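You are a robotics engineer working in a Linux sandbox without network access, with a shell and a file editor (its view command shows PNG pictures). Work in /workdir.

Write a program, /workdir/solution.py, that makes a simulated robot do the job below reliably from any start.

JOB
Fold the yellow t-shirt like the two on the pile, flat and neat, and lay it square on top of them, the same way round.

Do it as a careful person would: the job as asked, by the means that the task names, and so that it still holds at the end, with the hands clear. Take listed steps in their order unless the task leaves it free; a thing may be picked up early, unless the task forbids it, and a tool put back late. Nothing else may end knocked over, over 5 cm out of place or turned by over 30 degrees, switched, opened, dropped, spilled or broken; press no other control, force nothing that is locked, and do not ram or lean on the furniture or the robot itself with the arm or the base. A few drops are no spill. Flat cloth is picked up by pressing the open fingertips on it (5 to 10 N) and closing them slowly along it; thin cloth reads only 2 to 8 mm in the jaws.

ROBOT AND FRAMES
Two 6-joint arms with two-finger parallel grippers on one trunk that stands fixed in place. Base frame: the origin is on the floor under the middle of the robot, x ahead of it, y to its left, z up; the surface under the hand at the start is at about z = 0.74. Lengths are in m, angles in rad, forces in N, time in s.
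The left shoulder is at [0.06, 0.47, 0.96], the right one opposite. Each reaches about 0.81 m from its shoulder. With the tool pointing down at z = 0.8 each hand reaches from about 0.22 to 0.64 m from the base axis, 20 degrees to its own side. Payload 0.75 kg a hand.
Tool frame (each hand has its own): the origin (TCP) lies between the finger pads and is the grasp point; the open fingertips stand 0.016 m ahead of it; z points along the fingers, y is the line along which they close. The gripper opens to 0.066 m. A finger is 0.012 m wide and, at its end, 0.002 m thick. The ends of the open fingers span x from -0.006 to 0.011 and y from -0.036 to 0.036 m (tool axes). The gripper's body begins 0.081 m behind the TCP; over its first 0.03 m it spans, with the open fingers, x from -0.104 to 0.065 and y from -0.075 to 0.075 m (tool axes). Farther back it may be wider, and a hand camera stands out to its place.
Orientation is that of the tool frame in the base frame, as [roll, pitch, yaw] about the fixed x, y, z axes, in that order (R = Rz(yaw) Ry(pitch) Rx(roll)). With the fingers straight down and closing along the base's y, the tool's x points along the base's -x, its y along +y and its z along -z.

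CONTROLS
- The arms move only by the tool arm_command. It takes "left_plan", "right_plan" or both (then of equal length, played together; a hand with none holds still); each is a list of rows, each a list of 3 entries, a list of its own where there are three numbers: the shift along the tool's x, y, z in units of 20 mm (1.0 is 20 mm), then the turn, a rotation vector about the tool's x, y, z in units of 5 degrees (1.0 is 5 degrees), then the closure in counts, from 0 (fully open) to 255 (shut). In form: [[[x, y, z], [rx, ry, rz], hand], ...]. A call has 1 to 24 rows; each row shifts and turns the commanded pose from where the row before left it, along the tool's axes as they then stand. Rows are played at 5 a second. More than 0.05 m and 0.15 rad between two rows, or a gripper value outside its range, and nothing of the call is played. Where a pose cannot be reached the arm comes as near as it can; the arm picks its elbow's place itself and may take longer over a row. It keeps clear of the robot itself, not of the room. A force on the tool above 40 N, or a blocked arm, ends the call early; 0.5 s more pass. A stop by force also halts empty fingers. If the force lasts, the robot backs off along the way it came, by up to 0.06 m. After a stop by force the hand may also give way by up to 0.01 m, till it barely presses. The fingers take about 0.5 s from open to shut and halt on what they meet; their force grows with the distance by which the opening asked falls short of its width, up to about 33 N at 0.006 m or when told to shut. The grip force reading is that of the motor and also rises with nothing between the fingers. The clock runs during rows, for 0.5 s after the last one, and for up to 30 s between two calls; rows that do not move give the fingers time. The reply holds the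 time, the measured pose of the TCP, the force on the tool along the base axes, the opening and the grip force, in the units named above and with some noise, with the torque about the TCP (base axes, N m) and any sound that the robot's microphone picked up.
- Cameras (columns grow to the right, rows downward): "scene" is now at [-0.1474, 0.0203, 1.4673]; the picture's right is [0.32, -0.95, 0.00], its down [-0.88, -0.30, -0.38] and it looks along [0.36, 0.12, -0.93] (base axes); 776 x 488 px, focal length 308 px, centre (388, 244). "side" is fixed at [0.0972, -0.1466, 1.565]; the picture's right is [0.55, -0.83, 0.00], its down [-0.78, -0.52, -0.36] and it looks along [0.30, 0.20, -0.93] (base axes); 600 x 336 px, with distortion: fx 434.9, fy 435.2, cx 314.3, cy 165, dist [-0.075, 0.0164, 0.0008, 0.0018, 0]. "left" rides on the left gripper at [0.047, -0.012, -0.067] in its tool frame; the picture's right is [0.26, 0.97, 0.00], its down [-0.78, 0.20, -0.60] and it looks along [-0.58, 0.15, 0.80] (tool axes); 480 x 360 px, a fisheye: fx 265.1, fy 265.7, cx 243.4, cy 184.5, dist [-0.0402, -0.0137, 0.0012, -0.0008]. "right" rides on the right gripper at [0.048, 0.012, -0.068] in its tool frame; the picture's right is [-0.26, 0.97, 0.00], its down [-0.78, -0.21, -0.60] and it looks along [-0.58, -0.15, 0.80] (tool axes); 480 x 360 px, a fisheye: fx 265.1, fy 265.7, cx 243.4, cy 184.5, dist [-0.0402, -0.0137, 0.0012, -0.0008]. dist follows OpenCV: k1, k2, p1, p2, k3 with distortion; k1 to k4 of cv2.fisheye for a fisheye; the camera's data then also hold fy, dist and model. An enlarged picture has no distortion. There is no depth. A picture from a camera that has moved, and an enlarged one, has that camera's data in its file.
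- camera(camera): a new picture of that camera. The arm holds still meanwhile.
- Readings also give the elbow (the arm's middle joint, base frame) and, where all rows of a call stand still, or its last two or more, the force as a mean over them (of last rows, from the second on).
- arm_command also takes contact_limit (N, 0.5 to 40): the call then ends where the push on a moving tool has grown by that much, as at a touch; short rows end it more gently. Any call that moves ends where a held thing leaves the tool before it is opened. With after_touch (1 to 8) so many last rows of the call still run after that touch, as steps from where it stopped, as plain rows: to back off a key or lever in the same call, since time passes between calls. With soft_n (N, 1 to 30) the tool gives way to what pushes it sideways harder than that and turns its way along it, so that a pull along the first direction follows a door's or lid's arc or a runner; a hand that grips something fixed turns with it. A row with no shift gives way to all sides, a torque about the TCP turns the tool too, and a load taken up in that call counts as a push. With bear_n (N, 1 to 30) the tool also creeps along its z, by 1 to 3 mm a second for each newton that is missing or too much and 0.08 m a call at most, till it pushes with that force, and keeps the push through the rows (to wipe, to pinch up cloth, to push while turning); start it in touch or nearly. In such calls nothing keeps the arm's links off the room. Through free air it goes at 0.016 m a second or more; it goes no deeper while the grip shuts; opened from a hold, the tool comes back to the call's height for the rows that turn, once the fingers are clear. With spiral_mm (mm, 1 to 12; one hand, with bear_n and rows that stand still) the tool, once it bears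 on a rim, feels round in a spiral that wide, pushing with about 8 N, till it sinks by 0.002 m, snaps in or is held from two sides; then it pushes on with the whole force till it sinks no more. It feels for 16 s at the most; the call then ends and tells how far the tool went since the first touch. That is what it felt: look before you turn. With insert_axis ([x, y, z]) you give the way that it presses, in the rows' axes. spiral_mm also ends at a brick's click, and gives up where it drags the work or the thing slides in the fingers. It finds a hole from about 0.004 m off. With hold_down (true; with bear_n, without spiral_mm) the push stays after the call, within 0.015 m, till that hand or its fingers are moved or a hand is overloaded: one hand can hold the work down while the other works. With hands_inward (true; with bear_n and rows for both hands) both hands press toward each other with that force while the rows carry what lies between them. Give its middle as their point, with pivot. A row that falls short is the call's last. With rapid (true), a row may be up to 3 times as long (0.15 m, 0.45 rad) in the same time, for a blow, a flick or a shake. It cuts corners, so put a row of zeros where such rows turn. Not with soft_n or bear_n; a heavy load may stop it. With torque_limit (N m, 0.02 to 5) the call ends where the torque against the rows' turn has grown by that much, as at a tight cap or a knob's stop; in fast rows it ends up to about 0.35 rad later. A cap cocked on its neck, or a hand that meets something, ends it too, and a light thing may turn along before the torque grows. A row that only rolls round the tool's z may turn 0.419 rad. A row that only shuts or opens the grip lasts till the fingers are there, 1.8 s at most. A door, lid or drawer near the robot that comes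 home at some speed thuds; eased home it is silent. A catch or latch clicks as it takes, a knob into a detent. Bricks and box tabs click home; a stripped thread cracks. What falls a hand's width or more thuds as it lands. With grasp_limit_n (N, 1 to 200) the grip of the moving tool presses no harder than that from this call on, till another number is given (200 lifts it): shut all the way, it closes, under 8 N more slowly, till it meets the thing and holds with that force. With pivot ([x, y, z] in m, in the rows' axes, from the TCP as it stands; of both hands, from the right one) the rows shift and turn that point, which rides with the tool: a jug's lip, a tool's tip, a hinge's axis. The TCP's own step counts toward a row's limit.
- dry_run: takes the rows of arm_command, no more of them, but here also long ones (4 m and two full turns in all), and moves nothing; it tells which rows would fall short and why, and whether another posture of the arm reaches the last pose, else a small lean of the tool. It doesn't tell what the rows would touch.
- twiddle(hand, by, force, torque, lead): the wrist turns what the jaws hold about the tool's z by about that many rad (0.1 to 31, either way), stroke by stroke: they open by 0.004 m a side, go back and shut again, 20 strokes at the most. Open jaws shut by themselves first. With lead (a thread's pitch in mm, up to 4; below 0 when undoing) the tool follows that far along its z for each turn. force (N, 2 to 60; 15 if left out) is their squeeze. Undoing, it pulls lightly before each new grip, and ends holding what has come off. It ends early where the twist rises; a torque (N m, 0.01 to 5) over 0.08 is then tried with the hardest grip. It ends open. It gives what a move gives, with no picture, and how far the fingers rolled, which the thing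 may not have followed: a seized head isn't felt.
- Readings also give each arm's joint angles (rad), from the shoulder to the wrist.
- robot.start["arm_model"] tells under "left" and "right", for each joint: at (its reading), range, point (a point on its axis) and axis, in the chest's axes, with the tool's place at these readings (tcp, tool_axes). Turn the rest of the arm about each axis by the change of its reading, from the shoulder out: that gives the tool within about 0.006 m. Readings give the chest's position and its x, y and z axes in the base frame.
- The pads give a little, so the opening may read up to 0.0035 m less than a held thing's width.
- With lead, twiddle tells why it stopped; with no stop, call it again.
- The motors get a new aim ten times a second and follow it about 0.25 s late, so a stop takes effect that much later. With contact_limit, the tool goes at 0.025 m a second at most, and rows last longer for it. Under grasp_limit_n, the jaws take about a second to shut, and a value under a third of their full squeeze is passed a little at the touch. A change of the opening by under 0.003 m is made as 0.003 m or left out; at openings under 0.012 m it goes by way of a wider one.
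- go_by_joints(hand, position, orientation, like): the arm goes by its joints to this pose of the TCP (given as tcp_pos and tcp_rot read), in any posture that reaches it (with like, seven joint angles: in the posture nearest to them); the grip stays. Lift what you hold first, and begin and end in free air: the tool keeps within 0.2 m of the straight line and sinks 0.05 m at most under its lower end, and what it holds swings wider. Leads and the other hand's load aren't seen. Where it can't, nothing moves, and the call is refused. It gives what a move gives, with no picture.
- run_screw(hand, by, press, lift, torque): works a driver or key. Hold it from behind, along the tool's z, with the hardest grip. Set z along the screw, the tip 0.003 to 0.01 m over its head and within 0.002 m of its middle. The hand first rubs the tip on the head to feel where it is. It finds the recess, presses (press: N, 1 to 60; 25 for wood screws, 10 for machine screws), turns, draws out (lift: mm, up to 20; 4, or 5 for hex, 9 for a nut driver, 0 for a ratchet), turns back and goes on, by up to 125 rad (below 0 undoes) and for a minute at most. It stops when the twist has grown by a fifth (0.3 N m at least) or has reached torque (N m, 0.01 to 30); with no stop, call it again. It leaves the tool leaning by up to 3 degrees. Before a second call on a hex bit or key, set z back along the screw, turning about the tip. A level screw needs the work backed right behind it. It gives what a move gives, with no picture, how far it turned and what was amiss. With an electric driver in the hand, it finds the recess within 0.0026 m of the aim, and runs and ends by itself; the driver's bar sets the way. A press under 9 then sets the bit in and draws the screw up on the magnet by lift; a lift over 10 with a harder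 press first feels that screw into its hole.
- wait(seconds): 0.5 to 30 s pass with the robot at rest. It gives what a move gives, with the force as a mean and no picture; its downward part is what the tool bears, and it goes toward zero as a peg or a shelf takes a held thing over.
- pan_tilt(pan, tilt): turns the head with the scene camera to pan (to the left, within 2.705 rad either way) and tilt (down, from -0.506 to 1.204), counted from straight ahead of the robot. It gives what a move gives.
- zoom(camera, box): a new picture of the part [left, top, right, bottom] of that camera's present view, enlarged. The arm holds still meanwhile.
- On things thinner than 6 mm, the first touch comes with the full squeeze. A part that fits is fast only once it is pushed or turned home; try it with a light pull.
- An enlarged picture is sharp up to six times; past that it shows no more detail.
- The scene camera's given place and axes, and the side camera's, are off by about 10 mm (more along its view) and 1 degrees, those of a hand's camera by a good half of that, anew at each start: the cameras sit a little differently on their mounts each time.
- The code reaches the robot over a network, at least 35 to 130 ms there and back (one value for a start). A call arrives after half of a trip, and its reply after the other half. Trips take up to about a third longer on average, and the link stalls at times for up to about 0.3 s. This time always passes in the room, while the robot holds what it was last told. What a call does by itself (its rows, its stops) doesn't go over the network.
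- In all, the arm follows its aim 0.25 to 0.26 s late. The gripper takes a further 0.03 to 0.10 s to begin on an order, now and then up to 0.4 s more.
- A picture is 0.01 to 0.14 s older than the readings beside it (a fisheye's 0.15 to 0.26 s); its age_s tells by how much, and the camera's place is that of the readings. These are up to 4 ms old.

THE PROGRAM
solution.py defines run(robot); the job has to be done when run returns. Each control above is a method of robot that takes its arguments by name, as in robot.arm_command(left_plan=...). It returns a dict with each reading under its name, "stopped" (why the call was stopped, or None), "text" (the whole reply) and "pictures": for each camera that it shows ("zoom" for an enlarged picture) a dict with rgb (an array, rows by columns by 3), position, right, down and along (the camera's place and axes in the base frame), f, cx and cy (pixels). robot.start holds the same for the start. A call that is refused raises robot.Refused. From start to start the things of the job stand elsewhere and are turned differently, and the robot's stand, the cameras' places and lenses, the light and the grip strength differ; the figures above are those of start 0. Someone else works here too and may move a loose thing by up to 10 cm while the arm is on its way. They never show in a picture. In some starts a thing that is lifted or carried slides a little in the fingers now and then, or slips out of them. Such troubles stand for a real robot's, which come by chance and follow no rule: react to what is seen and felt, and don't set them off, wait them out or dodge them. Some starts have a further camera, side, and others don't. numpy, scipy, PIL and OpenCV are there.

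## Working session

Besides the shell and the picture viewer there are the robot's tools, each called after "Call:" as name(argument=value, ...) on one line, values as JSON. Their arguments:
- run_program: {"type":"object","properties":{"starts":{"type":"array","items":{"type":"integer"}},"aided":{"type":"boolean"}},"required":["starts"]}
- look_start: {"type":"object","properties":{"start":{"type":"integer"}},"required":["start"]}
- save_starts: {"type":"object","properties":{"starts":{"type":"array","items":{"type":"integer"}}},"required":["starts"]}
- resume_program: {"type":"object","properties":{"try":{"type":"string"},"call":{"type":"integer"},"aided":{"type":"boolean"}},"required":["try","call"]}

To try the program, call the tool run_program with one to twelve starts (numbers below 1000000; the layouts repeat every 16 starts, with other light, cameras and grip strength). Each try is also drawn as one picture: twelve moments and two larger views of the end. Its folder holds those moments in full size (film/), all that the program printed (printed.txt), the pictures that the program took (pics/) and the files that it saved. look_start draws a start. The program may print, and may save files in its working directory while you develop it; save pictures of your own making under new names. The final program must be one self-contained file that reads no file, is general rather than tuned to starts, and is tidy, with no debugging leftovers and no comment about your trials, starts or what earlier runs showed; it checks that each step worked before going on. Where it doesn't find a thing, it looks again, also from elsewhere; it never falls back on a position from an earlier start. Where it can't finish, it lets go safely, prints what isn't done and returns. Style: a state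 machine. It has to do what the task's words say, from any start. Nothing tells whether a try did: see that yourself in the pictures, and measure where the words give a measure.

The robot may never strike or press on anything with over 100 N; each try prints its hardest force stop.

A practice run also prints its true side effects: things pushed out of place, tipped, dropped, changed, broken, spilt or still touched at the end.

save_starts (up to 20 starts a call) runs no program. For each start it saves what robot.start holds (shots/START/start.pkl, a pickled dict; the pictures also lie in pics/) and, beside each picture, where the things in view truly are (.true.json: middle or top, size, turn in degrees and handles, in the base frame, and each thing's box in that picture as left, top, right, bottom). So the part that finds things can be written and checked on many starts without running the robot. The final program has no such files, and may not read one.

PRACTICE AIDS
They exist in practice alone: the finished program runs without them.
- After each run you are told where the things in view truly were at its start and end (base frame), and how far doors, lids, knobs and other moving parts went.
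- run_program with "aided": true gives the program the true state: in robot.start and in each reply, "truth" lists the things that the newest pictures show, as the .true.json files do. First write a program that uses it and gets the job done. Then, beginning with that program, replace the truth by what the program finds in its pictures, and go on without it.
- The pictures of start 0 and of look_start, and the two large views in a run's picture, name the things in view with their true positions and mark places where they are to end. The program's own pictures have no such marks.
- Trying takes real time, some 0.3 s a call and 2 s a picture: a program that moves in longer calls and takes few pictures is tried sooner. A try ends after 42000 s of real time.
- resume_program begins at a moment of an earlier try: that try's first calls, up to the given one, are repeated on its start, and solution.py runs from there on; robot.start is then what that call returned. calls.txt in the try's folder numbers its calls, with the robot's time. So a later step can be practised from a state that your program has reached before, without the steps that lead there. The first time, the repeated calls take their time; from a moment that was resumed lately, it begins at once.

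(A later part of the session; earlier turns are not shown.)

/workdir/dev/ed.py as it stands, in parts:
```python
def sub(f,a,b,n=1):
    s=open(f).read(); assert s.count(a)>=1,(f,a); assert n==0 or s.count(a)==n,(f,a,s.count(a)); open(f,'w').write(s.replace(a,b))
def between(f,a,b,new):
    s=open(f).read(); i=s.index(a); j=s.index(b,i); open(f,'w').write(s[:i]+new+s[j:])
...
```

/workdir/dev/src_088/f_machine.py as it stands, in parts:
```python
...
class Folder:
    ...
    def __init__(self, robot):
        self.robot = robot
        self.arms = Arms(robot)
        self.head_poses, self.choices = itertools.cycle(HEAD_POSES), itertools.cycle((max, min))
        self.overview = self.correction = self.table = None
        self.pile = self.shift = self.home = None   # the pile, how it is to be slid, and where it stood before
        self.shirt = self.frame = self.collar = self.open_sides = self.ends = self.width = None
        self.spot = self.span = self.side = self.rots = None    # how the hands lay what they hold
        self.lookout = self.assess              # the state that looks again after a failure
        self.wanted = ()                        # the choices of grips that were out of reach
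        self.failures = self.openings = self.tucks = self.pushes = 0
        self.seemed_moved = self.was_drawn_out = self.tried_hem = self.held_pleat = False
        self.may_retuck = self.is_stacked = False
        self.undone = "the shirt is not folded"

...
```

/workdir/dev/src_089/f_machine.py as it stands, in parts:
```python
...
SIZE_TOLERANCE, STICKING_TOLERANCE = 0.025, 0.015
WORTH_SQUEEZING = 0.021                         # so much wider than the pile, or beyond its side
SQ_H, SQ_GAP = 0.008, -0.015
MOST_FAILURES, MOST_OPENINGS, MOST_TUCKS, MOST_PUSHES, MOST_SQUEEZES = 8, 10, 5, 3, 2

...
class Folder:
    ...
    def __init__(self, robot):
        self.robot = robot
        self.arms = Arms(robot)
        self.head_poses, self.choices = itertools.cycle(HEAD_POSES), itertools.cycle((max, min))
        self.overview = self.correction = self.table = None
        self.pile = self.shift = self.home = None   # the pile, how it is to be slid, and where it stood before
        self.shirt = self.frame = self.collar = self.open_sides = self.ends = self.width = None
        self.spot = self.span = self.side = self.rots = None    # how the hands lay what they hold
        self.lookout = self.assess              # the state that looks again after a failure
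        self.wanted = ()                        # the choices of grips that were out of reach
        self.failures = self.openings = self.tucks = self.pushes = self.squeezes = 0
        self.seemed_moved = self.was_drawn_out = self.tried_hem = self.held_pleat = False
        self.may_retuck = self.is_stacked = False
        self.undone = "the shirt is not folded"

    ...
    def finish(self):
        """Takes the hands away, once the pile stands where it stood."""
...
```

```bash
cd /workdir/dev; sed -n 400,770p src/f_machine.py
```

```text
        self.let_go({hand: self.spot.v for hand in HANDS})
        return self.assess

    # ------------------------------------------------------------ states: folding the sides under

    def crease_grips(self, slack, side, collar_hand, hem_hand):
        grips = {}
        for hand, frame, end, station in ((collar_hand, self.collar, -1, 0.06),
                                          (hem_hand, self.frame, 1, LENGTH - 0.04)):
            u = side * np.clip(self.shirt.side_edge(frame, side, station, station)[0] - 0.014, 0.055, CREASE)
            place = frame.world([u, self.shirt.end_edge(frame, end, u) - end * 0.023])
            grips[hand] = crease_grip(place, -side * frame.u, -end * frame.v, slack)
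        return grips

    def edge_grips(self, side, collar_hand, hem_hand):
        frame, grips = self.frame, {}
        for hand, end in ((collar_hand, -1), (hem_hand, 1)):
            v = self.shirt.end_edge(frame, end, side * 0.04) - end * 0.035
            place = frame.world([side * (self.shirt.side_edge(frame, side, v, v)[0] - 0.025), v])
            grips[hand] = loose_grip(place, frame.v, -side * frame.u)
        return grips

    def take_lengthwise(self, sides, grips_for, spot_for, worst_spot=np.inf):
        """Pinches both ends of the side that suits the hands best; tells whether there was a way to do so."""
        options = []
        for side, hands in itertools.product(sides, (HANDS, HANDS[::-1])):
            grips = grips_for(side, *hands)
            postures = choose_postures(grips, self.pile)
            if postures and (grips["left"].meet - grips["right"].meet)[1] > -0.1:
                spot, cost = spot_for(self.table, self.pile, side, *hands)
                log("   option", side, hands[0], f"{cost_of(postures.values()):.2f} {cost:.2f}", spot.origin, spot.v)  #D
                if spot.v @ self.frame.v > 0 and cost < worst_spot:
                    options.append((cost_of(postures.values()) + 10 * cost, side, grips, spot))
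        if options:
            _, self.side, grips, self.spot = min(options, key=lambda option: option[0])
            self.pinch(grips)
            turn = Rotation.from_rotvec(UP * wrap(angle_of(self.spot.v) - angle_of(self.frame.v)))
            self.rots = {hand: turn * self.arms.aim[hand].rot for hand in grips}
            self.lookout = self.assess
        return bool(options)

    def hang_by_crease(self):
        """Takes the shirt at both ends of the line along which one side is to be folded under."""
        spot_for = functools.partial(strip_spot, pile_shift=self.shift)
        for slack in (CREASE_SLACK, 1.0, 1.5):
            if self.take_lengthwise(self.open_sides, functools.partial(self.crease_grips, slack), spot_for):
                return self.stretch_crease
        return self.choose_opening if self.open_sides == SIDES else self.assess

    def stretch_crease(self):
        """Draws the crease out just over the table, then lets the shirt hang from it and draws it taut."""
        self.lift(0.08)
        for span in np.linspace(max(self.arms.span(), CREASE_SPAN - 0.054), CREASE_SPAN, 4):
            self.span = span
            self.along_crease([(0.04, 0.08)])
            if self.arms.span() < span - 0.02 and self.openings < MOST_OPENINGS:
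                return self.drop_crease
        self.along_crease([(0.04, 0.2), TUCK[0]])
        while self.arms.span() > self.span - 0.014 and self.span < LENGTH - 0.02:
            self.span += 0.014
            self.along_crease(TUCK[:1])
        log("   span", self.arms.span(), "asked", self.span)  #D
        return self.tuck_sides

    def drop_crease(self):
        """Lets go of a crease that is taut too soon: a hand holds a hidden pleat, so the shirt is to be spread anew."""
        self.span, self.openings, self.held_pleat = self.arms.span() - 0.01, self.openings + 1, True
        self.along_crease([(0.01, 0.05), (-0.02, 0.02)])
        self.let_go_crease()
        if self.open_sides != SIDES:
            return self.assess
        self.look()
        self.ends = self.shirt.widest_points(self.spot)
        return self.hang_by_ends

    def tuck_sides(self):
        """Lays the far side down, the body over it, and the held side under the body."""
        extra = TUCK_EXTRA if self.open_sides == SIDES else RETUCK_EXTRA
        self.along_crease([(u, height + extra) for u, height in TUCK[1:TUCK_TURN]]
                          + [(u + extra, height) for u, height in TUCK[TUCK_TURN:]], 0.18)
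        self.lookout, self.tucks = self.check_strip, self.tucks + 1
        self.may_retuck = self.tucks < MOST_TUCKS
        self.let_go_crease()
        return self.check_strip

    def check_strip(self):
        """Measures the strip; a crooked one is tucked anew."""
        self.see_pile(self.look(0.008))
        box = Box(self.shirt.outline, self.spot.v)
        self.frame = Frame(box.frame.world([0.0, box.frame.local(box.outline)[:, 1].min()]), box.frame.v)
        self.width, length = box.size
        edges = np.array([self.shirt.side_edge(self.frame, side, 0.06, LENGTH - 0.04) for side in SIDES])
        log("   strip", box.size, self.frame.origin, self.frame.v, "ends", *[f"{self.shirt.end_edge(self.frame, e, 0.0):.3f}" for e in (-1, 1)])  #D
        for edge in edges: log("   edge", (1000 * edge[::3]).round())  #D
        collar = self.shirt.collar(self.frame); log("   strip collar", collar.score, self.frame.local(collar.frame.origin), "print", self.frame.local(self.shirt.print_centre))  #D
        if length < LENGTH - 0.05 or self.width > 2 * HALF_WIDTH - 0.05 or not self.shirt.shows_print:
            return self.assess
        bumps = max(from_line(edge).max() for edge in edges)
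        off_middle = abs(self.frame.local(self.shirt.print_centre)[0] - PRINT_OFFSET)
        log(f"   bumps {bumps:.3f} off middle {off_middle:.3f}")  #D
        taper = np.ptp(edges.sum(0)); log(f"   taper {taper:.3f}")  #D
        widest = STRIP_WIDTHS[1] + RETUCKED_WIDER * (self.tucks - 1)
        is_good = (STRIP_WIDTHS[0] < self.width < widest and np.ptp(edges.sum(0)) < 0.035
                   and bumps < 0.015 and off_middle < 0.025)
        is_good = is_good and self.tucks >= globals().get("FORCE_TUCKS", 0)  #D
        if self.may_retuck and not is_good:
            return self.hang_by_edge
        self.may_retuck = False
        return self.fetch_pile if np.linalg.norm(self.shift) > 0.01 and self.pushes < MOST_PUSHES else self.take_strip

    def hang_by_edge(self):
        """Takes a crooked strip at both ends of one long edge; where it cannot, the strip stays as it is."""
        if self.take_lengthwise(SIDES, self.edge_grips, unfolding_spot, 0.2):
            return self.unfold_side
        self.may_retuck = False
        return self.check_strip

    def unfold_side(self):
        """Lets the strip hang from its edge, so that the other side falls open, and lays it down so."""
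        self.span = self.arms.span() + 0.03
        self.lift(0.08)
        self.along_crease([(-0.04, 0.22), UNFOLD[0]])
        self.along_crease(UNFOLD[1:], 0.18)
        self.lookout = self.check_side
        self.let_go_crease()
        return self.check_side

    def check_side(self):
        """Sees whether that side lies open and straight; its edge, the collar and the print vote on the middle."""
        self.see_pile(self.look())
        side, frame = -self.side, Box(self.shirt.outline, self.spot.v).frame
        hem = self.shirt.end_edge(frame, 1, 0.0)
        edge = self.shirt.side_edge(frame, side, hem - 0.16, hem - 0.04)
        self.frame = Frame(frame.world([side * (np.median(edge) - HALF_WIDTH), hem - LENGTH]), frame.v)
        collar, score = self.shirt.collar(self.frame)
        middles = self.frame.local([self.frame.origin, collar.origin, self.shirt.print_centre])[:, 0]
        self.collar = Frame(self.frame.world([np.median(middles), 0.0]), frame.v)
        log("   side", (1000 * edge).round(), "collar", score, middles, "area", self.shirt.area)  #D
        if score > 0.005 and self.shirt.shows_print and np.ptp(edge) < 0.025:
            self.open_sides = [side]
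            return self.hang_by_crease
        return self.assess

    # ------------------------------------------------------------ states: stacking

    def fetch_pile(self):
        """Slides the pile to where both hands reach over it."""
        self.home = self.home or self.pile.frame
        self.push_pile(Frame(self.pile.frame.origin + self.shift, self.pile.frame.v))
        return self.check_strip

    def take_strip(self):
        """Takes the strip by both sides at half its length."""
        frame, grips = self.frame, {}
        for slack in (FOLD_SLACK, 2 * FOLD_SLACK):
            for hand, side in sides_for(frame.v).items():
                u = side * (self.shirt.side_edge(frame, side, HALF_LENGTH - 0.01, HALF_LENGTH + 0.01).mean() - 0.023)
                grips[hand] = fold_grip(frame.world([u, HALF_LENGTH]), frame.v, -side * frame.u, slack)
            if choose_postures(grips, self.pile):
                break
        self.pinch(grips)
        self.span = np.linalg.norm(grips["left"].meet - grips["right"].meet) + 0.012
        toe_in = -np.r_[frame.v, 0.0] * np.interp(self.width, *TOE_IN)
        self.rots = {hand: Rotation.from_rotvec(side * toe_in) * self.arms.aim[hand].rot
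                     for hand, side in sides_for(frame.v).items()}
        return self.lay_on_pile if both_reach(self.pile) else self.lay_on_table

    def lay_on_table(self):
        """Folds the strip in half on the table, where only one hand reaches the pile."""
        self.spot = packet_spot(self.table, self.pile)
        self.lift_fold()
        self.lay_fold(self.spot, 0.0, self.take_packet)
        return self.take_packet

    def take_packet(self):
        """Takes the folded shirt by the middle of its fold, with the hand that reaches the pile."""
        self.see_pile(self.look(PACKET_HEIGHT / 2))
        packet = Box(true_outline(self.shirt.plan, self.shirt.outline, PACKET_HEIGHT), self.spot.v)
        log("   packet", packet.size, packet.frame.origin, packet.frame.v, "spot", self.spot.origin, self.spot.v)  #D
        if np.abs(packet.size - self.pile.size).max() > 0.06 or not self.shirt.shows_print:
            return self.assess
        frame, hand = packet.frame, nearer_hand(self.pile.frame.origin)
        fold = frame.world([0.0, self.shirt.end_edge(frame, 1, 0.0)])
        self.pinch({hand: packet_grip(fold, frame.v)})
        self.frame, self.span = Frame(fold - (HALF_LENGTH + 0.04) * frame.v, frame.v), 0.0
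        self.rots = {hand: self.arms.aim[hand].rot}
        return self.lay_on_pile

    def lay_on_pile(self):
        """Lifts the shirt, so that it hangs folded in half, and lays it on the pile where that is seen now."""
        self.lift_fold()
        seen = self.pile_in(self.zoom_on_table())
        if seen and np.abs(seen.size - self.pile.size).max() < 0.01 and seen.frame.v @ self.pile.frame.v > 0.8:
            log("   pile again", seen.frame.origin - self.pile.frame.origin)  #D
            if np.linalg.norm(seen.frame.origin - self.pile.frame.origin) > 0.015:
                self.pile = seen
        self.lay_fold(self.pile.frame, PILE_HEIGHT, self.check_pile)
        return self.flatten

    def flatten(self):
        """Pats down the ridge that the fingers have left along the fold."""
        frame, hand = self.pile.frame, nearer_hand(self.pile.frame.origin)
        side = sides_for(frame.v)[hand]
        self.park(set(HANDS) - {hand})
        rot = tool_rotation(angle_of(-side * frame.u), STEEPEST_PITCH)
        pats = [Waypoint(at(frame.world([side * u, RIDGE]), PILE_HEIGHT + height), rot)
                for u in (0.06, -0.06, -0.025, 0.025) for height in (0.07, 0.009, 0.009, 0.07)]
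        self.arms.move({hand: [Waypoint(pats[0].tip + 0.05 * UP, rot)]})
        self.arms.move({hand: pats}, 0.12)
        return self.check_pile

    def check_pile(self):
        """Measures the folded shirt against the pile."""
        packet, pile = self.see_packet(), self.pile
        low, high = extent_of(packet.outline, pile.frame) - extent_of(pile.outline, pile.frame)
        sticking_out = -depth_in(packet.corners(), packet.outline).min()
        log("   result size", high - low, "low", low, "high", high, "turn", np.degrees(wrap(angle_of(packet.frame.v) - angle_of(pile.frame.v))).round(), f"out {sticking_out:.3f}")  #D
        log_packet(self)  #D
        off_middle = abs(packet.frame.local(self.shirt.print_centre)[0])
        self.is_stacked, self.undone = True, None
        if np.abs([low, high, high - low]).max() > SIZE_TOLERANCE:
            self.undone = "the folded shirt does not lie square on the pile"
        if sticking_out > STICKING_TOLERANCE or not self.shirt.shows_print or off_middle > SIZE_TOLERANCE:
            self.undone = "the shirt on the pile is not folded neatly"
        is_wide = max(high[0] - low[0], high[0], -low[0]) > WORTH_SQUEEZING
        is_wide = is_wide or self.squeezes < globals().get("FORCE_SQUEEZES", 0)  #D
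        return self.square_up if is_wide and both_reach(pile) and self.squeezes < MOST_SQUEEZES else self.finish

    def square_up(self):
        """Squeezes a shirt that spreads beyond the pile from both sides, with the open fingertips just over that."""
        frame, half, sides = self.pile.frame, self.pile.size[0] / 2, sides_for(self.pile.frame.v)
        sags = dict.fromkeys(HANDS, 0.0)

        def beside(path, speed):
            self.arms.move({hand: [Waypoint(at(frame.world([side * (half + gap), -0.04]), PILE_HEIGHT + height + sags[hand]),
                                            tool_rotation(angle_of(-side * frame.u), 0.55), 0.055)
                                   for gap, height in path] for hand, side in sides.items()}, speed)

        self.squeezes += 1
        beside([(0.05, 0.13), (0.05, 0.03), (0.05, 0.015), (0.05, 0.015)], 0.24)
        sags = {hand: -self.arms.lag(hand)[2] for hand in HANDS}
        beside([(0.04, SQ_H), (SQ_GAP, SQ_H), (SQ_GAP, SQ_H)], 0.08)
        keep(self.zoom_on(frame.origin, .15, .05).rgb, 'squeeze')  #D
        beside([(0.03, 0.02), (0.05, 0.13)], 0.12)
        return self.check_pile

    def finish(self):
        """Takes the hands away, once the pile stands where it stood."""
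        self.lookout = self.finish
        if self.home:
            self.pushes = 0
            return self.return_pile
        self.park()
        return None

    def return_pile(self):
        """Slides the pile back, and again while it is seen beside its place."""
        home, self.home = self.home, None
        self.push_pile(home)
        if self.is_stacked:
            self.pile.frame = self.see_packet().frame
        else:
            self.see_pile(self.look())
        across, along = np.abs(self.pile.frame.local(home.origin))
        log("   home", self.pile.frame.local(home.origin), np.degrees(wrap(angle_of(home.v) - angle_of(self.pile.frame.v))))  #D
        if across > max(0.025, along) and self.pushes < MOST_PUSHES:
            self.home = home
            return self.return_pile
        if np.hypot(across, along) > 0.05:
            self.undone = self.undone or "the pile is not back in its place"
        return self.finish

    # ------------------------------------------------------------ states: when a step has failed

    def slide_shirt(self):
        """Slides the shirt under the open fingertips of one hand: a heap by its middle, a flat one by its front."""
        shift = sliding_shift(self.wanted, self.shirt.outline, self.table, self.pile)
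        log("   slide", shift)  #D
        if shift is None:
            return self.draw_out
        frame, options = Frame(self.shirt.centre, shift), []
        front = self.shirt.end_edge(frame, 1, 0.0) - 0.04 if self.shirt.area > 0.045 else 0.0
        for back, hand in itertools.product(np.arange(0, front + 0.06, 0.02), HANDS):
            place = frame.world([0.0, front - back])
            start, end = (postures_for(hand, loose_grip(xy, frame.u, frame.v), self.pile)
                          for xy in (place, place + shift))
            if start and end:
                options.append((start[0].cost + end[0].cost + 40 * back, hand, start[0]))
        if not options:
            return self.draw_out
        _, hand, (_, place, rot) = min(options, key=lambda option: option[0])
        self.arms.move({hand: [Waypoint(at(place, 0.11), rot, 0.06), Waypoint(at(place, 0.045))]})
        self.touch_down({hand: at(place, 0.0)})
        level = self.pressing_level(hand) + 0.002
        self.arms.move({hand: [Waypoint(at(place + share * shift, level)) for share in (0.0, 1.1)]}, 0.08)
        self.lift(0.1, [hand])
        return self.lookout

    def draw_out(self):
        """Lifts the shirt with one hand, by an end that this hand reaches well."""
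        options = []
        for end, hand in itertools.product(self.shirt.outline[::8], HANDS):
            grip = edge_grip(end, self.shirt.way_out(end), 0.022)
            for posture in postures_for(hand, grip, self.pile)[:1]:
                options.append((posture.cost - 15 * np.linalg.norm(end - self.shirt.centre), hand, grip))
        if not options:
            raise GiveUp("the shirt lies beyond the reach of both hands, so it is not folded")
        _, hand, grip = min(options, key=lambda option: option[0])
        self.lookout = self.assess
        self.pinch({hand: grip})
        self.lift(0.15, [hand])
        return self.recover

    def recover(self):
        """Lays down slack what hangs from the hands, drawn out over the table; one hand, unless they stand abreast."""
        hanging = [hand for hand in HANDS if self.arms.holds(hand) and self.arms.height(hand) > 0.1]
        if not hanging or not self.pile:
            return self.release
        self.spot = opening_spot(self.table, self.pile, SLEEVE_SPAN)
        ahead, abreast, _ = self.arms.aim["left"].tip - self.arms.aim["right"].tip
        if len(hanging) == 2 and abreast > abs(ahead):
            self.span = self.arms.span() - 0.04
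            self.carry([(-0.27, 0.32), (-0.22, 0.2), (-0.06, 0.025)])
        else:
            holder = max(hanging, key=lambda hand: self.arms.aim[hand].tip[0])
            self.park(set(HANDS) - {holder})
            for span, place in ((-0.15, (-0.1, 0.36)), (SLEEVE_SPAN, (-0.06, 0.025))):
                self.span = span
                self.carry([place], [holder])
        return self.release

    def release(self):
        """Opens both hands, takes them away, and looks again unless too much has failed."""
        for hand, side in zip(HANDS, SIDES):
            tip = self.arms.aim[hand].tip + [0.0, 0.025 * side, 0.03]
            raised = at(tip, max(tip[2] - TABLE_Z, 0.15))
            with contextlib.suppress(StepFailed):
                self.arms.move({hand: [Waypoint(opening=0.032), Waypoint(tip), Waypoint(raised)]})
        for hand in HANDS:
            self.arms.go_by_joints(hand, PARKED[hand])
        if self.failures >= MOST_FAILURES:
            return self.finish
        return self.lookout if self.table is not None else self.survey

    def run(self):
        state = self.survey
        state = getattr(self, 'first', state)  #D
        while state and self.failures < MOST_FAILURES + 3:
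            try:
                checkpoint(self, state)  #D
                state = state()
            except GiveUp as reason:
                self.undone, state = str(reason), self.finish
            except Exception as failure:        # whatever it was, the hands have to let go safely
                log("   FAILED", failure, '' if isinstance(failure, StepFailed) else __import__('traceback').format_exc())  #D
                print(f"{state.__name__} failed: {failure}")
                self.failures += 1
                if isinstance(failure, NotFound):
                    self.table = None
                if isinstance(failure, OutOfReach) and self.failures < MOST_FAILURES:
                    self.wanted, state = failure.choices, self.slide_shirt
                else:
                    state = self.release if state == self.recover else self.recover
        print(f"Not done: {self.undone}." if self.undone else "The shirt lies folded on the pile.")


def run(robot):
    Folder(robot).run()
```

```bash
cd /workdir/dev; sed -n 340,360p src/a_base.py; sed -n 1,14p src/e_plan.py; cat src/d_shirt.py src/z_debug.py; cat x_var.py x_par.py x_run.py; diff -r src_088 src | head -0
```

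```text
            plan, old = [], self.aim[hand]
            for new in (row[hand] for row in rows):
                shift = new.tip - new.rot.apply(FINGERTIP) - old.tip + old.rot.apply(FINGERTIP)
                closure = np.clip(255 * (1 - new.opening / FULL_OPENING), 0, 255)
                plan.append([(old.rot.inv().apply(shift) / 0.02).tolist(),
                             ((old.rot.inv() * new.rot).as_rotvec() / np.radians(5)).tolist(), int(closure)])
                old = new
            plans[f"{hand}_plan"] = plan
        self.reading = self.robot.arm_command(**plans)
        self.aim.update(rows[-1])
        log_move(self, rows)  #D
        missing = max(np.linalg.norm(self.lag(hand)) for hand in rows[0])
        if self.reading["stopped"] or "short by" in self.reading["text"] or missing > 0.05:
            log("   TEXT", [l for l in self.reading["text"].splitlines() if not l.startswith(("left", "right_", "right j", "chest", "head")) or "reach" in l])  #D
            for hand in rows[0]:
                reached = self.measured(hand)
                opening = reached.opening if reached.opening > 0.009 else self.aim[hand].opening
                self.aim[hand] = reached._replace(opening=opening)
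            if self.reading["stopped"] or missing > 0.025:
                raise StepFailed(self.reading["stopped"] or "a hand fell short of its way")
# ---------------------------------------------------------------- planning

# The hands' way as (v, height) when they lay the shirt open: its body goes down away from the robot,
# then they draw back, which turns the collar out from under it.
LAY_OPEN = [(-0.3, 0.31), (-0.23, 0.25), (0.05, 0.125), (0.03, 0.085), (-0.035, 0.02)]
# Their way as (u, height) when they hold a crease: out to the other crease, and back over what is laid.
TUCK = [(0.06, 0.33), (0.055, 0.295), (-0.094, 0.157), (-0.064, 0.117), (0.01, 0.05), (0.038, 0.032), (0.055, 0.02)]
TUCK_TURN = 4                                   # the first waypoint after the other crease has formed
TUCK_EXTRA = np.array([0.01, -0.002])           # how much more cloth lies between the creases at the collar and the hem
RETUCK_EXTRA = np.array([0.004, -0.006])        # the same where the shirt has been unfolded from a strip
# Their way as (u, height) when they hold a strip's edge and lay its other side open.
UNFOLD = [(-0.2, 0.34), (-0.22, 0.3), (0.04, 0.045)]
# Their way as (v, height) over the pile's middle when they hold the strip by its fold.
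STACK = [(-0.117, 0.223), (-0.117, 0.188), (-0.115, 0.163), (-0.091, 0.14), (0.035, 0.05), (0.06, 0.028)]
# ---------------------------------------------------------------- the shirt

# Its pattern, in a Frame whose origin lies between the collar's tips.
HALF_WIDTH, LENGTH, ARMPIT = 0.145, 0.385, 0.16
COLLAR_TIP = 0.047
SHOULDER_END = np.array([0.115, 0.04])
SLEEVE_END = np.array([0.2, 0.13])
UPPER_HALF = np.array([[0.0, 0.004], [COLLAR_TIP, -0.002], [0.06, 0.011], [0.14, 0.048], [0.22, 0.097], [0.182, 0.166]])
SLEEVE_AXIS = 0.5
CREASE, HALF_LENGTH = 0.078, 0.19               # the u of the long creases, and the v of the cross fold
HEM_GRIP = 0.12
PRINT_OFFSET = -0.006                           # the u of the print's middle
SIDES = (1, -1)

Match = namedtuple("Match", "frame score")


def pattern_of(halves):
    """Points along the outline with their outward normals, from each side's lines of corners.

    The lines are given as for the side with positive u, and run from the collar toward the hem.
    """
    points, normals = [], []
    for side, lines in halves.items():
        for line in lines:
            for start, end in zip(line, line[1:]):
                way = np.subtract(end, start)
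                count = max(round(np.linalg.norm(way) / 0.008), 1)
                points += [(start + way * (i + 0.5) / count) * [side, 1] for i in range(count)]
                normals += [-left_of(unit(way)) * [side, 1]] * count
    return np.array(points), np.array(normals)


HEM_PATTERN = pattern_of({side: [[(HALF_WIDTH, LENGTH - 0.12), (HALF_WIDTH, LENGTH), (0.0, LENGTH)]] for side in SIDES})
UPPER_PATTERN = pattern_of({side: [UPPER_HALF] for side in SIDES})


def find_print(plan, outline):
    """The blue of the print on the shirt's chest: blue patches that lie within the yellow outline's hull."""
    hull = plan.fill(cv2.convexHull(outline.astype(np.float32))[:, 0])
    inner = cv2.erode(hull.astype(np.uint8), disc(0.006 / plan.cell))
    labels, count = ndimage.label(blue_mask(plan))
    shares = ndimage.mean(inner, labels, np.arange(1, count + 1)) if count else []
    return np.isin(labels, np.flatnonzero(np.asarray(shares) > 0.5) + 1).astype(np.uint8)


def from_line(values):
    """How far evenly spaced values lie from the straight line that most of them follow."""
    slope, offset = siegelslopes(values)
    return values - offset - slope * np.arange(len(values))


class Shirt:
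    """The yellow shirt as one picture shows it."""

    def __init__(self, plan):
        self.plan = plan
        yellow = yellow_mask(plan)
        outline = plan.world(largest_contour(yellow))
        if area_of(outline) < 0.005:
            raise NotFound("the yellow shirt is not in view")
        motif = find_print(plan, outline)
        self.shows_print = motif.sum() * plan.cell ** 2 > 1e-4
        self.print_centre = plan.xy[motif > 0].mean(0) if self.shows_print else np.zeros(2)
        near = cv2.dilate(motif, disc(0.02 / plan.cell))
        outline = plan.world(largest_contour(
            yellow | near & cv2.morphologyEx(yellow | motif, cv2.MORPH_CLOSE, disc(0.02 / plan.cell))))
        self.area = area_of(outline)
        self.mask = plan.fill(outline)
        self.outline = resampled(outline)
        self.centre = plan.xy[self.mask].mean(0)
        self.distance = plan.cell * (ndimage.distance_transform_edt(~self.mask)
                                     - ndimage.distance_transform_edt(self.mask))

    def _fit(self, pattern, poses, slack):
        """For each pose of a pattern, the share of its points that lie on an edge facing their way."""
        v = np.stack([np.cos(poses[:, 2]), np.sin(poses[:, 2])], -1)[:, None]
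        u = v[..., ::-1] * [-1, 1]
        points = poses[:, None, :2] + pattern[0][:, :1] * u + pattern[0][:, 1:] * v
        normals = pattern[1][:, :1] * u + pattern[1][:, 1:] * v
        outer, inner = (self.plan.read(self.distance, points + normals * step) for step in (0.003, -0.003))
        misfit = np.hypot((outer + inner) / 2, 2 * np.minimum(outer - inner - 0.003, 0))
        return np.exp(-(misfit / slack) ** 2).mean(1)

    def match(self, pattern):
        """The frame in which a pattern fits the outline best."""
        middle = pattern[0].mean(0)
        pattern = (pattern[0] - middle, pattern[1])
        normals = outward_normals(self.outline, 8)[::2]
        poses = []
        for point, normal in zip(pattern[0][::3], pattern[1][::3]):
            angles = np.arctan2(normals[:, 1], normals[:, 0]) - angle_of(normal[::-1])
            v = heading(angles).T
            poses.append(np.column_stack([self.outline[::2] - point[0] * v[:, ::-1] * [-1, 1] - point[1] * v, angles]))
        poses = np.vstack(poses)
        steps = np.stack(np.meshgrid(*[np.arange(-2, 3)] * 3), -1).reshape(-1, 3)
        matches = []
        for pose in poses[np.argsort(-self._fit(pattern, poses, 0.012))[:12]]:
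            for size in (0.004, 0.002, 0.0007):
                tried = pose + steps * [size, size, 8 * size]
                shares = self._fit(pattern, tried, 0.008)
                pose = tried[shares.argmax()]
            frame = Frame(pose[:2], heading(pose[2]))
            matches.append(Match(Frame(frame.world(-middle), frame.v), shares.max()))
        return max(matches, key=lambda match: match.score)

    def collar(self, axis):
        """The frame between the collar's two tips, near the top of another frame's axis, and how far they stand out."""
        points = axis.local(self.outline)
        bulge = ((self.outline - (np.roll(self.outline, 6, 0) + np.roll(self.outline, -6, 0)) / 2)
                 * outward_normals(self.outline, 6)).sum(1)
        aside, down = np.abs(points[:, 0]), points[:, 1]
        near = np.flatnonzero((down < down[aside < 0.07].min() + 0.03) & (aside < 0.1))
        first, second = (a.ravel() for a in np.meshgrid(near, near))
        apart, middle = points[second] - points[first], (points[first] + points[second]) / 2
        fits = (np.abs(apart - [2 * COLLAR_TIP, 0.0]) < [0.017, 0.022]).all(1) & (np.abs(middle[:, 0]) < 0.04)
        scores = fits * np.sqrt(np.maximum(bulge[first], 0) * np.maximum(bulge[second], 0))
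        return Match(Frame(axis.world(middle[scores.argmax()]), axis.v), scores.max())

    def side_edge(self, frame, side, low, high):
        """How far out the outline lies on one side, at stations along the shirt."""
        u, v = frame.local(self.outline).T
        return np.array([np.max(side * u[np.abs(v - station) < 0.005], initial=-1.0)
                         for station in np.arange(low, high + 1e-6, 0.01)])

    def end_edge(self, frame, end, u):
        """Where the outline crosses the line u, at the collar's end (-1) or the hem's (1)."""
        across, v = frame.local(self.outline).T
        return end * np.max(end * v[np.abs(across - u) < 0.003], initial=-1.0)

    def far_ends(self):
        """The two points of a heap that lie farthest apart, the nearer first, each with the way it sticks out.

        On the side away from the camera the outline is that of raised cloth, which truly lies nearer.
        """
        camera = self.plan.view.position
        slant = (self.outline - camera[:2]) / (camera[2] - TABLE_Z)
        facing = (outward_normals(self.outline, 8) * slant).sum(1) / np.linalg.norm(slant, axis=1)
        points = self.outline - slant * (0.028 * np.maximum(facing, 0) ** 1.5)[:, None]
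        gaps = np.linalg.norm(points[:, None] - points, axis=-1)
        ends = sorted(np.unravel_index(gaps.argmax(), gaps.shape), key=lambda i: points[i, 0])
        return [(points[i], self.way_out(self.outline[i])) for i in ends]

    def way_out(self, end):
        """The way in which the cloth sticks out at a point of its outline."""
        cloth = self.plan.xy[self.mask]
        return unit(end - cloth[np.linalg.norm(cloth - end, axis=1) < 0.04].mean(0))

    def sleeve_end(self, frame, side):
        """The middle of what lies farthest out along one sleeve."""
        points = frame.local(self.outline)
        extent = points @ [side * np.cos(SLEEVE_AXIS), np.sin(SLEEVE_AXIS)] - (points[:, 1] > ARMPIT + 0.05)
        return self.tip_by(extent - 3 * np.maximum(HALF_WIDTH + 0.01 - side * points[:, 0], 0))

    def tip_by(self, extent):
        """The middle of the piece of the outline whose points have the greatest extent."""
        near = np.linalg.norm(self.outline - self.outline[extent.argmax()], axis=1) < 0.07
        return self.outline[near & (extent > extent.max() - 0.008)].mean(0)

    def widest_points(self, frame):
        """Where the shirt reaches out farthest to each side."""
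        return [self.tip_by(side * frame.local(self.outline)[:, 0]) for side in SIDES]

    def sleeve_ends(self, hem):
        """The ends of both sleeves, found by the hem's frame or else by the pattern of the shirt's top; or none."""
        if hem:
            ends = self.widest_points(hem)
            return ends if np.abs(hem.local(ends)[:, 0]).min() > HALF_WIDTH + 0.021 else []
        frame, score = self.match(UPPER_PATTERN)
        log(f"   upper {score:.2f}")  #D
        return [self.sleeve_end(frame, side) for side in SIDES] if score > 0.6 and self.area > 0.05 else []

    def limb_ends(self):
        """The ends of two narrow parts that stick far out of a heap; or none."""
        extent = self.plan.read(self.plan.cell * ndimage.distance_transform_edt(self.distance > -0.048), self.outline)
        other = extent * (np.linalg.norm(self.outline - self.tip_by(extent), axis=1) > 0.2)
        return [self.tip_by(extent), self.tip_by(other)] if other.max() > 0.09 and self.area > 0.04 else []

    def neighbouring_corners(self, choose):
        """Of a shirt laid down from a diagonal: the corner that hung lowest, and one end chosen by its distance."""
        ends = [end for end, _ in self.far_ends()]
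        right, left = sorted(ends, key=lambda end: end[1])
        aside = (self.outline - right) @ left_of(unit(left - right))
        corner = self.tip_by(aside)
        return [corner, choose(ends, key=lambda end: np.linalg.norm(end - corner))] if aside.max() > 0.07 else []

    def has_moved(self, plan):
        """Whether a newer picture, with the hands in it, shows yellow cloth where there was none."""
        lit = plan.rgb[..., 1] > 0.45 * np.median(self.plan.rgb[self.mask, 1])
        seen = plan.xy[(yellow_mask(plan) > 0) & lit]
        return (self.plan.read(self.distance, seen) > 0.008).sum() * plan.cell ** 2 > 0.0006
import time as _time, os as _os, pickle as _pickle
np.set_printoptions(precision=3, suppress=True, linewidth=200)
_t0 = _time.time(); _logf = open('log.txt', 'a'); _shots = []
def log(*a): print(*a, file=_logf, flush=True)
def log_move(arms, rows):
    r = arms.reading
    log(f"  . t={r['time_s']} real={_time.time()-_t0:.0f} n={len(rows)}", *[f"{h[0]}:{arms.measured(h).tip} lag{np.round(arms.lag(h)*1000).astype(int)} F{np.round(r[h+'_ft_force']).astype(int)} o={r[h+'_opening']*1000:.1f}" for h in rows[0]])
def log_truth(reply, tag=''):
    t = [x for x in reply.get('truth') or [] if 'own_corners' in x]
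    if 'PILES' in globals(): log('   piles', [(x['name'][:8], x['centre'], x.get('yaw')) for x in reply.get('truth') or [] if 'own_corners' not in x])
    if t: log('   truth', tag, t[0]['own_corners'], t[0]['neck'], 'open', t[0]['lies_open'], 'top', t[0]['top_z'], 'corners', [c[:2] for c in t[0]['corners']])
    b = [x for x in reply.get('truth') or [] if 'blue' in x['name']]
    if t and b and np.linalg.norm(np.subtract(t[0]['centre'], b[0]['centre'])) < 0.09:
        f = Frame(b[0]['centre'][:2], -heading(np.radians(b[0]['yaw'] + 90)))
        log('   TRUE on pile: corners', (1000 * f.local(t[0]['corners'])).round().tolist(), 'centre', (1000 * f.local(t[0]['centre'])).round(), 'neck', (1000 * f.local(t[0]['neck'])).round(), 'own', (1000 * f.local(t[0]['own_corners'])).round().tolist(), 'top', t[0]['top_z'], 'pile', b[0]['centre'], b[0]['yaw'])
def keep(rgb, tag='', S=390):
    im = np.ascontiguousarray(rgb[:, :, ::-1]); cv2.imwrite(f'v{len(_shots):02d}_{tag.split(" ")[0]}.jpg', im); k = min(S/im.shape[1], S/im.shape[0])
    im = cv2.resize(im, None, fx=k, fy=k, interpolation=cv2.INTER_AREA)[:S, :S]
    o = np.zeros((S, S, 3), np.uint8); o[:im.shape[0], :im.shape[1]] = im
    cv2.putText(o, f"{len(_shots)} {tag}", (3, 14), 0, .48, (255, 0, 0), 2); _shots.append(o)
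    t = _shots + [o*0]*(-len(_shots) % 4)
    cv2.imwrite('mont0.jpg', np.vstack([np.hstack(t[i:i+4]) for i in range(0, len(t), 4)]))
def dump(name, obj): _pickle.dump(obj, open(name + '.pkl', 'wb'))
def start_no():
    import re; return int(re.search(r'start(\d+)', _os.getcwd()).group(1))
class Counted:
    def __init__(s, r, n=0): s.r = r; s.start = r.start; s.n = n; s.last = r.start; s.Refused = getattr(r, 'Refused', Exception)
    def __getattr__(s, k):
        def f(**kw):
            out = getattr(s.r, k)(**kw); s.n += 1; s.last = out; return out
        return f
def show(m, tag=None):
    P = m.shirt.plan; im = P.rgb.copy()
    if m.pile: cv2.polylines(im, [np.round(P.pixel(m.pile.corners())).astype(np.int32)], True, (255, 0, 0), 1)
    keep(im, tag or m.state_name); log_truth(m.robot.last, 'look')
def checkpoint(m, state):
    m.state_name = state.__name__; n = getattr(m.robot, 'n', 0)
    log(f"STATE {state.__name__} call={n} t={m.arms.reading['time_s']} real={_time.time()-_t0:.0f}")
    def plain(x):
        if isinstance(x, (Waypoint, Grip)): return (type(x).__name__, tuple(x))
        if type(x) is tuple: return tuple(map(plain, x))
        if isinstance(x, (Frame, Box, Shirt, Plan, View, Arms)): return (type(x).__name__, {k: plain(v) for k, v in vars(x).items() if k not in ('robot', 'xy')})
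        if isinstance(x, dict): return {k: plain(v) for k, v in x.items()}
        return x
    dump(f'ck{n:03d}', {k: plain(v.__name__ if k == 'lookout' else v) for k, v in vars(m).items() if k not in ('robot', 'head_poses', 'choices', 'first')})
def restore(m, path):
    def rich(x):
        if isinstance(x, tuple) and len(x) == 2 and isinstance(x[0], str):
            if x[0] in ('Waypoint', 'Grip'): return globals()[x[0]](*x[1])
            o = object.__new__(globals()[x[0]]); vars(o).update(rich(x[1]))
            if x[0] == 'Plan':
                st = (o.count - np.arange(2*o.count))*o.cell; o.xy = np.stack(np.meshgrid(o.centre[0]+st, o.centre[1]+st, indexing='ij'), -1)
            return o
        if isinstance(x, dict): return {k: rich(v) for k, v in x.items()}
        if type(x) is tuple: return tuple(map(rich, x))
        return x
    vars(m).update(rich(_pickle.load(open(path, 'rb')))); m.arms.robot = m.robot
    if isinstance(getattr(m, 'lookout', 0), str): m.lookout = getattr(m, m.lookout)
    return getattr(m, m.state_name, None)

class Still:
    """answers moves with the present reading, to rebuild the commanded pose after a resume"""
    def __init__(s, r): s.r = r
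    def arm_command(s, **k): return s.r
def resumed(robot, run, n, ck=None):
    c = Counted(robot, n); m = Folder(c) if 'left_tcp_pos' in robot.start else None
    if m is None: c.start = c.wait(seconds=.5); m = Folder(c)
    reading = c.start; state = restore(m, f'/workdir/runs/{run}/ck{(n if ck is None else ck):03d}.pkl'); m.arms.reading = reading
    return m, state
def go(m, state, stop=(), limit=60):
    global checkpoint
    plain, t0 = checkpoint, m.arms.reading['time_s']
    def checkpoint(m, state):
        plain(m, state)
        if state.__name__ in stop or m.arms.reading['time_s'] > t0 + limit: raise KeyboardInterrupt
    m.first = state
    try: m.run()
    except KeyboardInterrupt: pass
    except Exception:
        import traceback; log(traceback.format_exc())

def log_packet(m):
    f = m.pile.frame; S = m.shirt
    log("   packet edges L", (1000 * S.side_edge(f, -1, -0.07, 0.07)[::2]).round(), "R", (1000 * S.side_edge(f, 1, -0.07, 0.07)[::2]).round(), "ends", [[round(1000 * S.end_edge(f, e, u)) for u in (-.06, 0, .06)] for e in (-1, 1)], "print", (1000 * f.local(S.print_centre)).round())
def variant():
    k = int(open('/workdir/tmp/cnt').read()); open('/workdir/tmp/cnt', 'w').write(str(k + 1)); log('VARIANT', k); return k

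def hand_views(m, grips):
    if 'HAND_VIEWS' not in globals(): return
    out = {h: (m.robot.camera(camera=h)['pictures'][h], tuple(m.arms.measured(h)), m.arms.offset[h]) for h in grips}
    dump(f'hv{m.robot.n:03d}', dict(views=out, outline=m.shirt.outline, state=m.state_name))
LIMIT=260
PILES=1
VARIANTS={279:dict(FORCE_SQUEEZES=2),306:dict(FORCE_SQUEEZES=2),320:dict(FORCE_SQUEEZES=2),316:dict(FORCE_SQUEEZES=2,SQ_H=.012),317:dict(FORCE_SQUEEZES=2,SQ_H=.012),319:dict(FORCE_SQUEEZES=2,SQ_H=.012)}

_checkpoint=checkpoint
def checkpoint(m,state):
    _checkpoint(m,state)
    t=m.arms.reading['time_s']
    if t>LIMIT and state.__name__ in ('open_heap','hang_by_ends','hang_by_hem','hang_by_crease') or t>LIMIT+70: raise KeyboardInterrupt
def run(robot):
    globals().update(VARIANTS.get(start_no(),{}))
    try: Folder(Counted(robot)).run()
    except BaseException:
        import traceback; log(traceback.format_exc()[-900:])
```

```bash
cd /workdir/dev; cat > e7.py <<'EOF'
from ed import *
between(M, "        is_wide = max(high[0] - low[0]", "    def finish(self):", "        return self.finish\n\n")
sub(M, "WORTH_SQUEEZING = 0.021                         # so much wider than the pile, or beyond its side\nSQ_H, SQ_GAP = 0.008, -0.015\n", "")
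sub(M, "MOST_FAILURES, MOST_OPENINGS, MOST_TUCKS, MOST_PUSHES, MOST_SQUEEZES = 8, 10, 5, 3, 2", "MOST_FAILURES, MOST_OPENINGS, MOST_TUCKS, MOST_PUSHES = 8, 10, 5, 3")
sub(M, "self.tucks = self.pushes = self.squeezes = 0", "self.tucks = self.pushes = 0")
EOF
cat ed.py; PYTHONPATH=. python3 e7.py; grep -n -i "squeez\|is_wide" src/*; sed -n '/def check_pile/,/def return_pile/p' src/f_machine.py; cat mock.py; cat l10e.py
```

```text
def sub(f,a,b,n=1):
    s=open(f).read(); assert s.count(a)>=1,(f,a); assert n==0 or s.count(a)==n,(f,a,s.count(a)); open(f,'w').write(s.replace(a,b))
def between(f,a,b,new):
    s=open(f).read(); i=s.index(a); j=s.index(b,i); open(f,'w').write(s[:i]+new+s[j:])
A,B,C,D,P,M=['/workdir/dev/src/'+n+'.py' for n in('a_base','b_camera','c_scene','d_shirt','e_plan','f_machine')]
    def check_pile(self):
        """Measures the folded shirt against the pile."""
        packet, pile = self.see_packet(), self.pile
        low, high = extent_of(packet.outline, pile.frame) - extent_of(pile.outline, pile.frame)
        sticking_out = -depth_in(packet.corners(), packet.outline).min()
        log("   result size", high - low, "low", low, "high", high, "turn", np.degrees(wrap(angle_of(packet.frame.v) - angle_of(pile.frame.v))).round(), f"out {sticking_out:.3f}")  #D
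        log_packet(self)  #D
        off_middle = abs(packet.frame.local(self.shirt.print_centre)[0])
        self.is_stacked, self.undone = True, None
        if np.abs([low, high, high - low]).max() > SIZE_TOLERANCE:
            self.undone = "the folded shirt does not lie square on the pile"
        if sticking_out > STICKING_TOLERANCE or not self.shirt.shows_print or off_middle > SIZE_TOLERANCE:
            self.undone = "the shirt on the pile is not folded neatly"
        return self.finish

    def finish(self):
        """Takes the hands away, once the pile stands where it stood."""
        self.lookout = self.finish
        if self.home:
            self.pushes = 0
            return self.return_pile
        self.park()
        return None

    def return_pile(self):
"""kinematic mock: checks row limits, reach and python errors; the shirt is a polygon set by state"""
import sys; sys.path.insert(0,'/workdir/dev')
from off import *
import sol
HALF=np.array([(.025,.004),(.046,0),(.056,.011),(.14,.048),(.215,.1),(.18,.165),(.145,.165),(.145,.385)]); FOLD=np.array([(.025,.009),(.046,0),(.056,.013),(.07,.03),(.075,.385)])
CORN=np.vstack([HALF[:-1],[(.085,.385)]]); MIRROR=int(os.environ.get('MIRROR',0))
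def shape(a,b): return np.vstack([a,b[::-1]*[-1,1]])
UPS=np.array([(.025,.009),(.046,0),(.056,.013),(.13,.035),(.215,.04),(.19,.11),(.145,.11),(.145,.31)])
CAM=dict(position=np.array([-.119,0,1.493]),right=np.array([0,-1.,0]),down=np.array([-.7513,0,-.66]),along=np.array([.66,0,-.7513]),f=308.,cx=388.,cy=244.)
class Mock:
    class Refused(Exception): pass
    def __init__(s,n):
        s.table,s.pile,s.poly=pickle.load(open('layouts.pkl','rb'))[n]; s.h=.004; s.print=None; s.t=0
        s.p={h:np.array([.33,y,1.02]) for h,y in zip(HANDS,(.11,-.15))}; s.R={h:tool_rotation(0) for h in HANDS}; s.o={h:.066 for h in HANDS}; s.start=s.reply(); s.worst=1; s.gap=1; s.hit={}
    def reply(s,**k):
        r=dict(stopped=None,text='',time_s=round(s.t,1),**k)
        for h in HANDS: r.update({h+'_joint angles':[0]*7,h+'_tcp_pos':s.p[h].copy(),h+'_tcp_rot':s.R[h].as_euler('xyz'),h+'_opening':max(s.o[h],.003),h+'_ft_force':[0,0,0],h+'_ft_torque':[0,0,0]})
        return r
    def pan_tilt(s,**k): return s.reply()
    def go_by_joints(s,**k): return s.reply()
    def wait(s,seconds): return s.reply()
    def arm_command(s,**k):
        plans={h:k[h+'_plan'] for h in HANDS if h+'_plan' in k}; n=len(list(plans.values())[0]); assert n<=24 and all(len(p)==n for p in plans.values()); s.t+=.2*n+.6; m=3 if k.get('rapid') else 1
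        for i in range(n):
            for h,p in plans.items():
                d,w,g=p[i]; assert np.linalg.norm(d)*.02<=.05*m and np.linalg.norm(w)*np.radians(5)<=.15*m and 0<=g<=255,(d,w,g)
                s.p[h]=s.p[h]+s.R[h].apply(d)*.02; s.R[h]=s.R[h]*Rotation.from_rotvec(np.array(w)*np.radians(5)); s.o[h]=.066*(1-g/255)
                s.worst=min(s.worst,reach_margin(h,s.tip(h),s.R[h]))
                H=hand_points(s.tip(h),s.R[h]); box=Box(s.pile,[1,0]).corners()
                for name,d in(('deck',np.minimum(DECK_X-H[:,0],DECK_Z-H[:,2]).max()),('table',(TABLE_Z-H[:,2]).max()),('pile',np.minimum(depth_in(box,H),TABLE_Z+.045-H[:,2]).max())):
                    if d>0: s.hit[name,s.state,h]=round(max(s.hit.get((name,s.state,h),0),d),3)
            g=hands_gap(*[(s.tip(h),s.R[h]) for h in HANDS]); s.gap=min(s.gap,g)
            if g<0: s.hit['gap',s.state]=round(max(s.hit.get(('gap',s.state),0),-g),3)
        return s.reply()
    def tip(s,h): return s.p[h]+s.R[h].apply(FINGERTIP)
    def render(s,c):
        c=dict(c,rgb=np.full((488,776,3),(70,50,45),np.uint8)); v=View(c)
        def fill(P,col): cv2.fillPoly(c['rgb'],[np.round(v.pixel(P)*16).astype(np.int32)],col,cv2.LINE_AA,4)
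        fill([at(p,0) for p in s.table],(200,155,110)); fill([at(p,.03) for p in s.pile],(90,125,175)); B=Box(s.pile,[-1,0]).frame; fill([at(B.world([.04*np.cos(a),-.085+.04*np.sin(a)]),.03) for a in np.linspace(0,np.pi,9)],(70,100,150)); fill([at(p,s.h) for p in s.poly],(215,180,55))
        if s.print is not None: fill([at(s.print+.02*heading(a),s.h) for a in range(6)],(50,60,130))
        for h in HANDS:
            if s.o[h]<.001 and s.state=='survey': fill(s.tip(h)+s.R[h].apply([[0,0,0],[0,.04,-.07],[0,-.04,-.07]]),(40,40,40))
        return c
    def camera(s,camera): return s.reply(pictures={'scene':s.render(CAM)})
    def zoom(s,camera,box):
        k=min(776/(box[2]-box[0]),488/(box[3]-box[1])); return s.reply(pictures={'zoom':s.render(dict(CAM,f=308*k,cx=388+(388-(box[0]+box[2])/2)*k,cy=244+(244-(box[1]+box[3])/2)*k))})
def play(n):
    r=Mock(n); r.state=None; seq=[]
    def ck(m,state):
        prev,new=r.state,state.__name__; r.state=m.state_name=new; seq.append(new); log('STATE',new,r.t)
        if new=='recover': raise KeyboardInterrupt
        if new=='tuck_sides': m.span=.35
        if new=='slide_shirt':
            d=sliding_shift(m.wanted,m.shirt.outline,m.table,m.pile); print('  slide',d)
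            if d is not None:
                r.poly=r.poly+.9*d
                if r.print is not None: r.print=r.print+.9*d
        if prev=='lay_open':
            f=Frame(m.spot.world([0,.06]),-m.spot.v); H=HALF.copy(); H[-1,1]=.27
            r.poly=f.world(shape(H,H)); r.print=None if MIRROR else f.world([0,.08])
        if prev=='hang_by_hem': r.poly=m.spot.world(shape(HALF,HALF)); r.print=m.spot.world([0,.08])
        if prev=='stretch_crease': r.f=m.spot; r.poly=r.f.world(shape(FOLD,FOLD)); r.print=r.f.world([0,.08])
        if new=='fetch_pile': r.home=r.pile; r.pile=r.pile+fetching_shift(m.table,m.pile); print('  shift',fetching_shift(m.table,m.pile))
        if prev=='lay_on_table': r.poly=m.spot.world([(-.09,.1),(.09,.1),(.095,-.1),(-.095,-.1)]); r.h=.016; r.print=m.spot.origin
        if prev=='lay_on_pile': B=Box(r.pile,[-1,0]).frame; r.poly=B.world([(-.09,.1),(.09,.1),(.095,-.1),(-.095,-.1)]); r.h=.05; r.print=r.pile.mean(0)
    push=Folder.push_pile
    def pushing(m,goal):
        push(m,goal)
        if r.state=='return_pile': r.pile=r.poly=r.home; r.print=r.pile.mean(0)
    Folder.push_pile=pushing
    sol.checkpoint=ck; c=Counted(r)
    try: Folder(c).run()
    except KeyboardInterrupt: pass
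    Folder.push_pile=push
    print(n,f't={r.t:.0f} reach {r.worst:.4f} gap {r.gap:.3f}',' '.join(x[:6] for x in seq[5:]),r.hit, np.round(getattr(r,'f',Frame([0,0],[1,0])).origin,2),np.round(getattr(r,'f',Frame([0,0],[1,0])).v,2))
if __name__=='__main__':
    sol.keep=lambda *a,**k:None
    for a in sys.argv[1:]:
        if '=' in a: k,v=a.split('='); setattr(sol,k,eval(v) if v[0] in 'TF0123456789.' else v)
        else: open('log.txt','a').write(f'=== {a}\n'); play(int(a))
from combos import *
sol.log=lambda *a:None
O=np.array([.099,-.285]); TF=lambda xy:np.round([(xy-O)@heading(np.radians(44)),(xy-O)@heading(np.radians(-46))],3)
table,po,heap=combo(10,10); pile=Box(po,heading(np.radians(140)))
print(table,pile.frame.origin,pile.frame.v,pile.size,laying_margin(pile.frame),fetching_shift(table,pile))
for side in SIDES:
  for hands in (HANDS,HANDS[::-1]):
    f,c=strip_spot(table,pile,side,*hands,np.zeros(2)); print(side,hands,round(c,3),f.origin,TF(f.origin),np.degrees(angle_of(-f.v)).round())
    f,c=unfolding_spot(table,pile,side,*hands); print('    unfold',round(c,3),f.origin,TF(f.origin),np.degrees(angle_of(-f.v)).round())
f=opening_spot(table,pile,.39); print('open',f.origin,TF(f.origin),np.degrees(angle_of(f.v)))
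f=hem_spot(table,pile); print('hem',f.origin,TF(f.origin),np.degrees(angle_of(-f.v)))
f=packet_spot(table,pile); print('packet',f.origin,TF(f.origin),np.degrees(angle_of(-f.v)))
```

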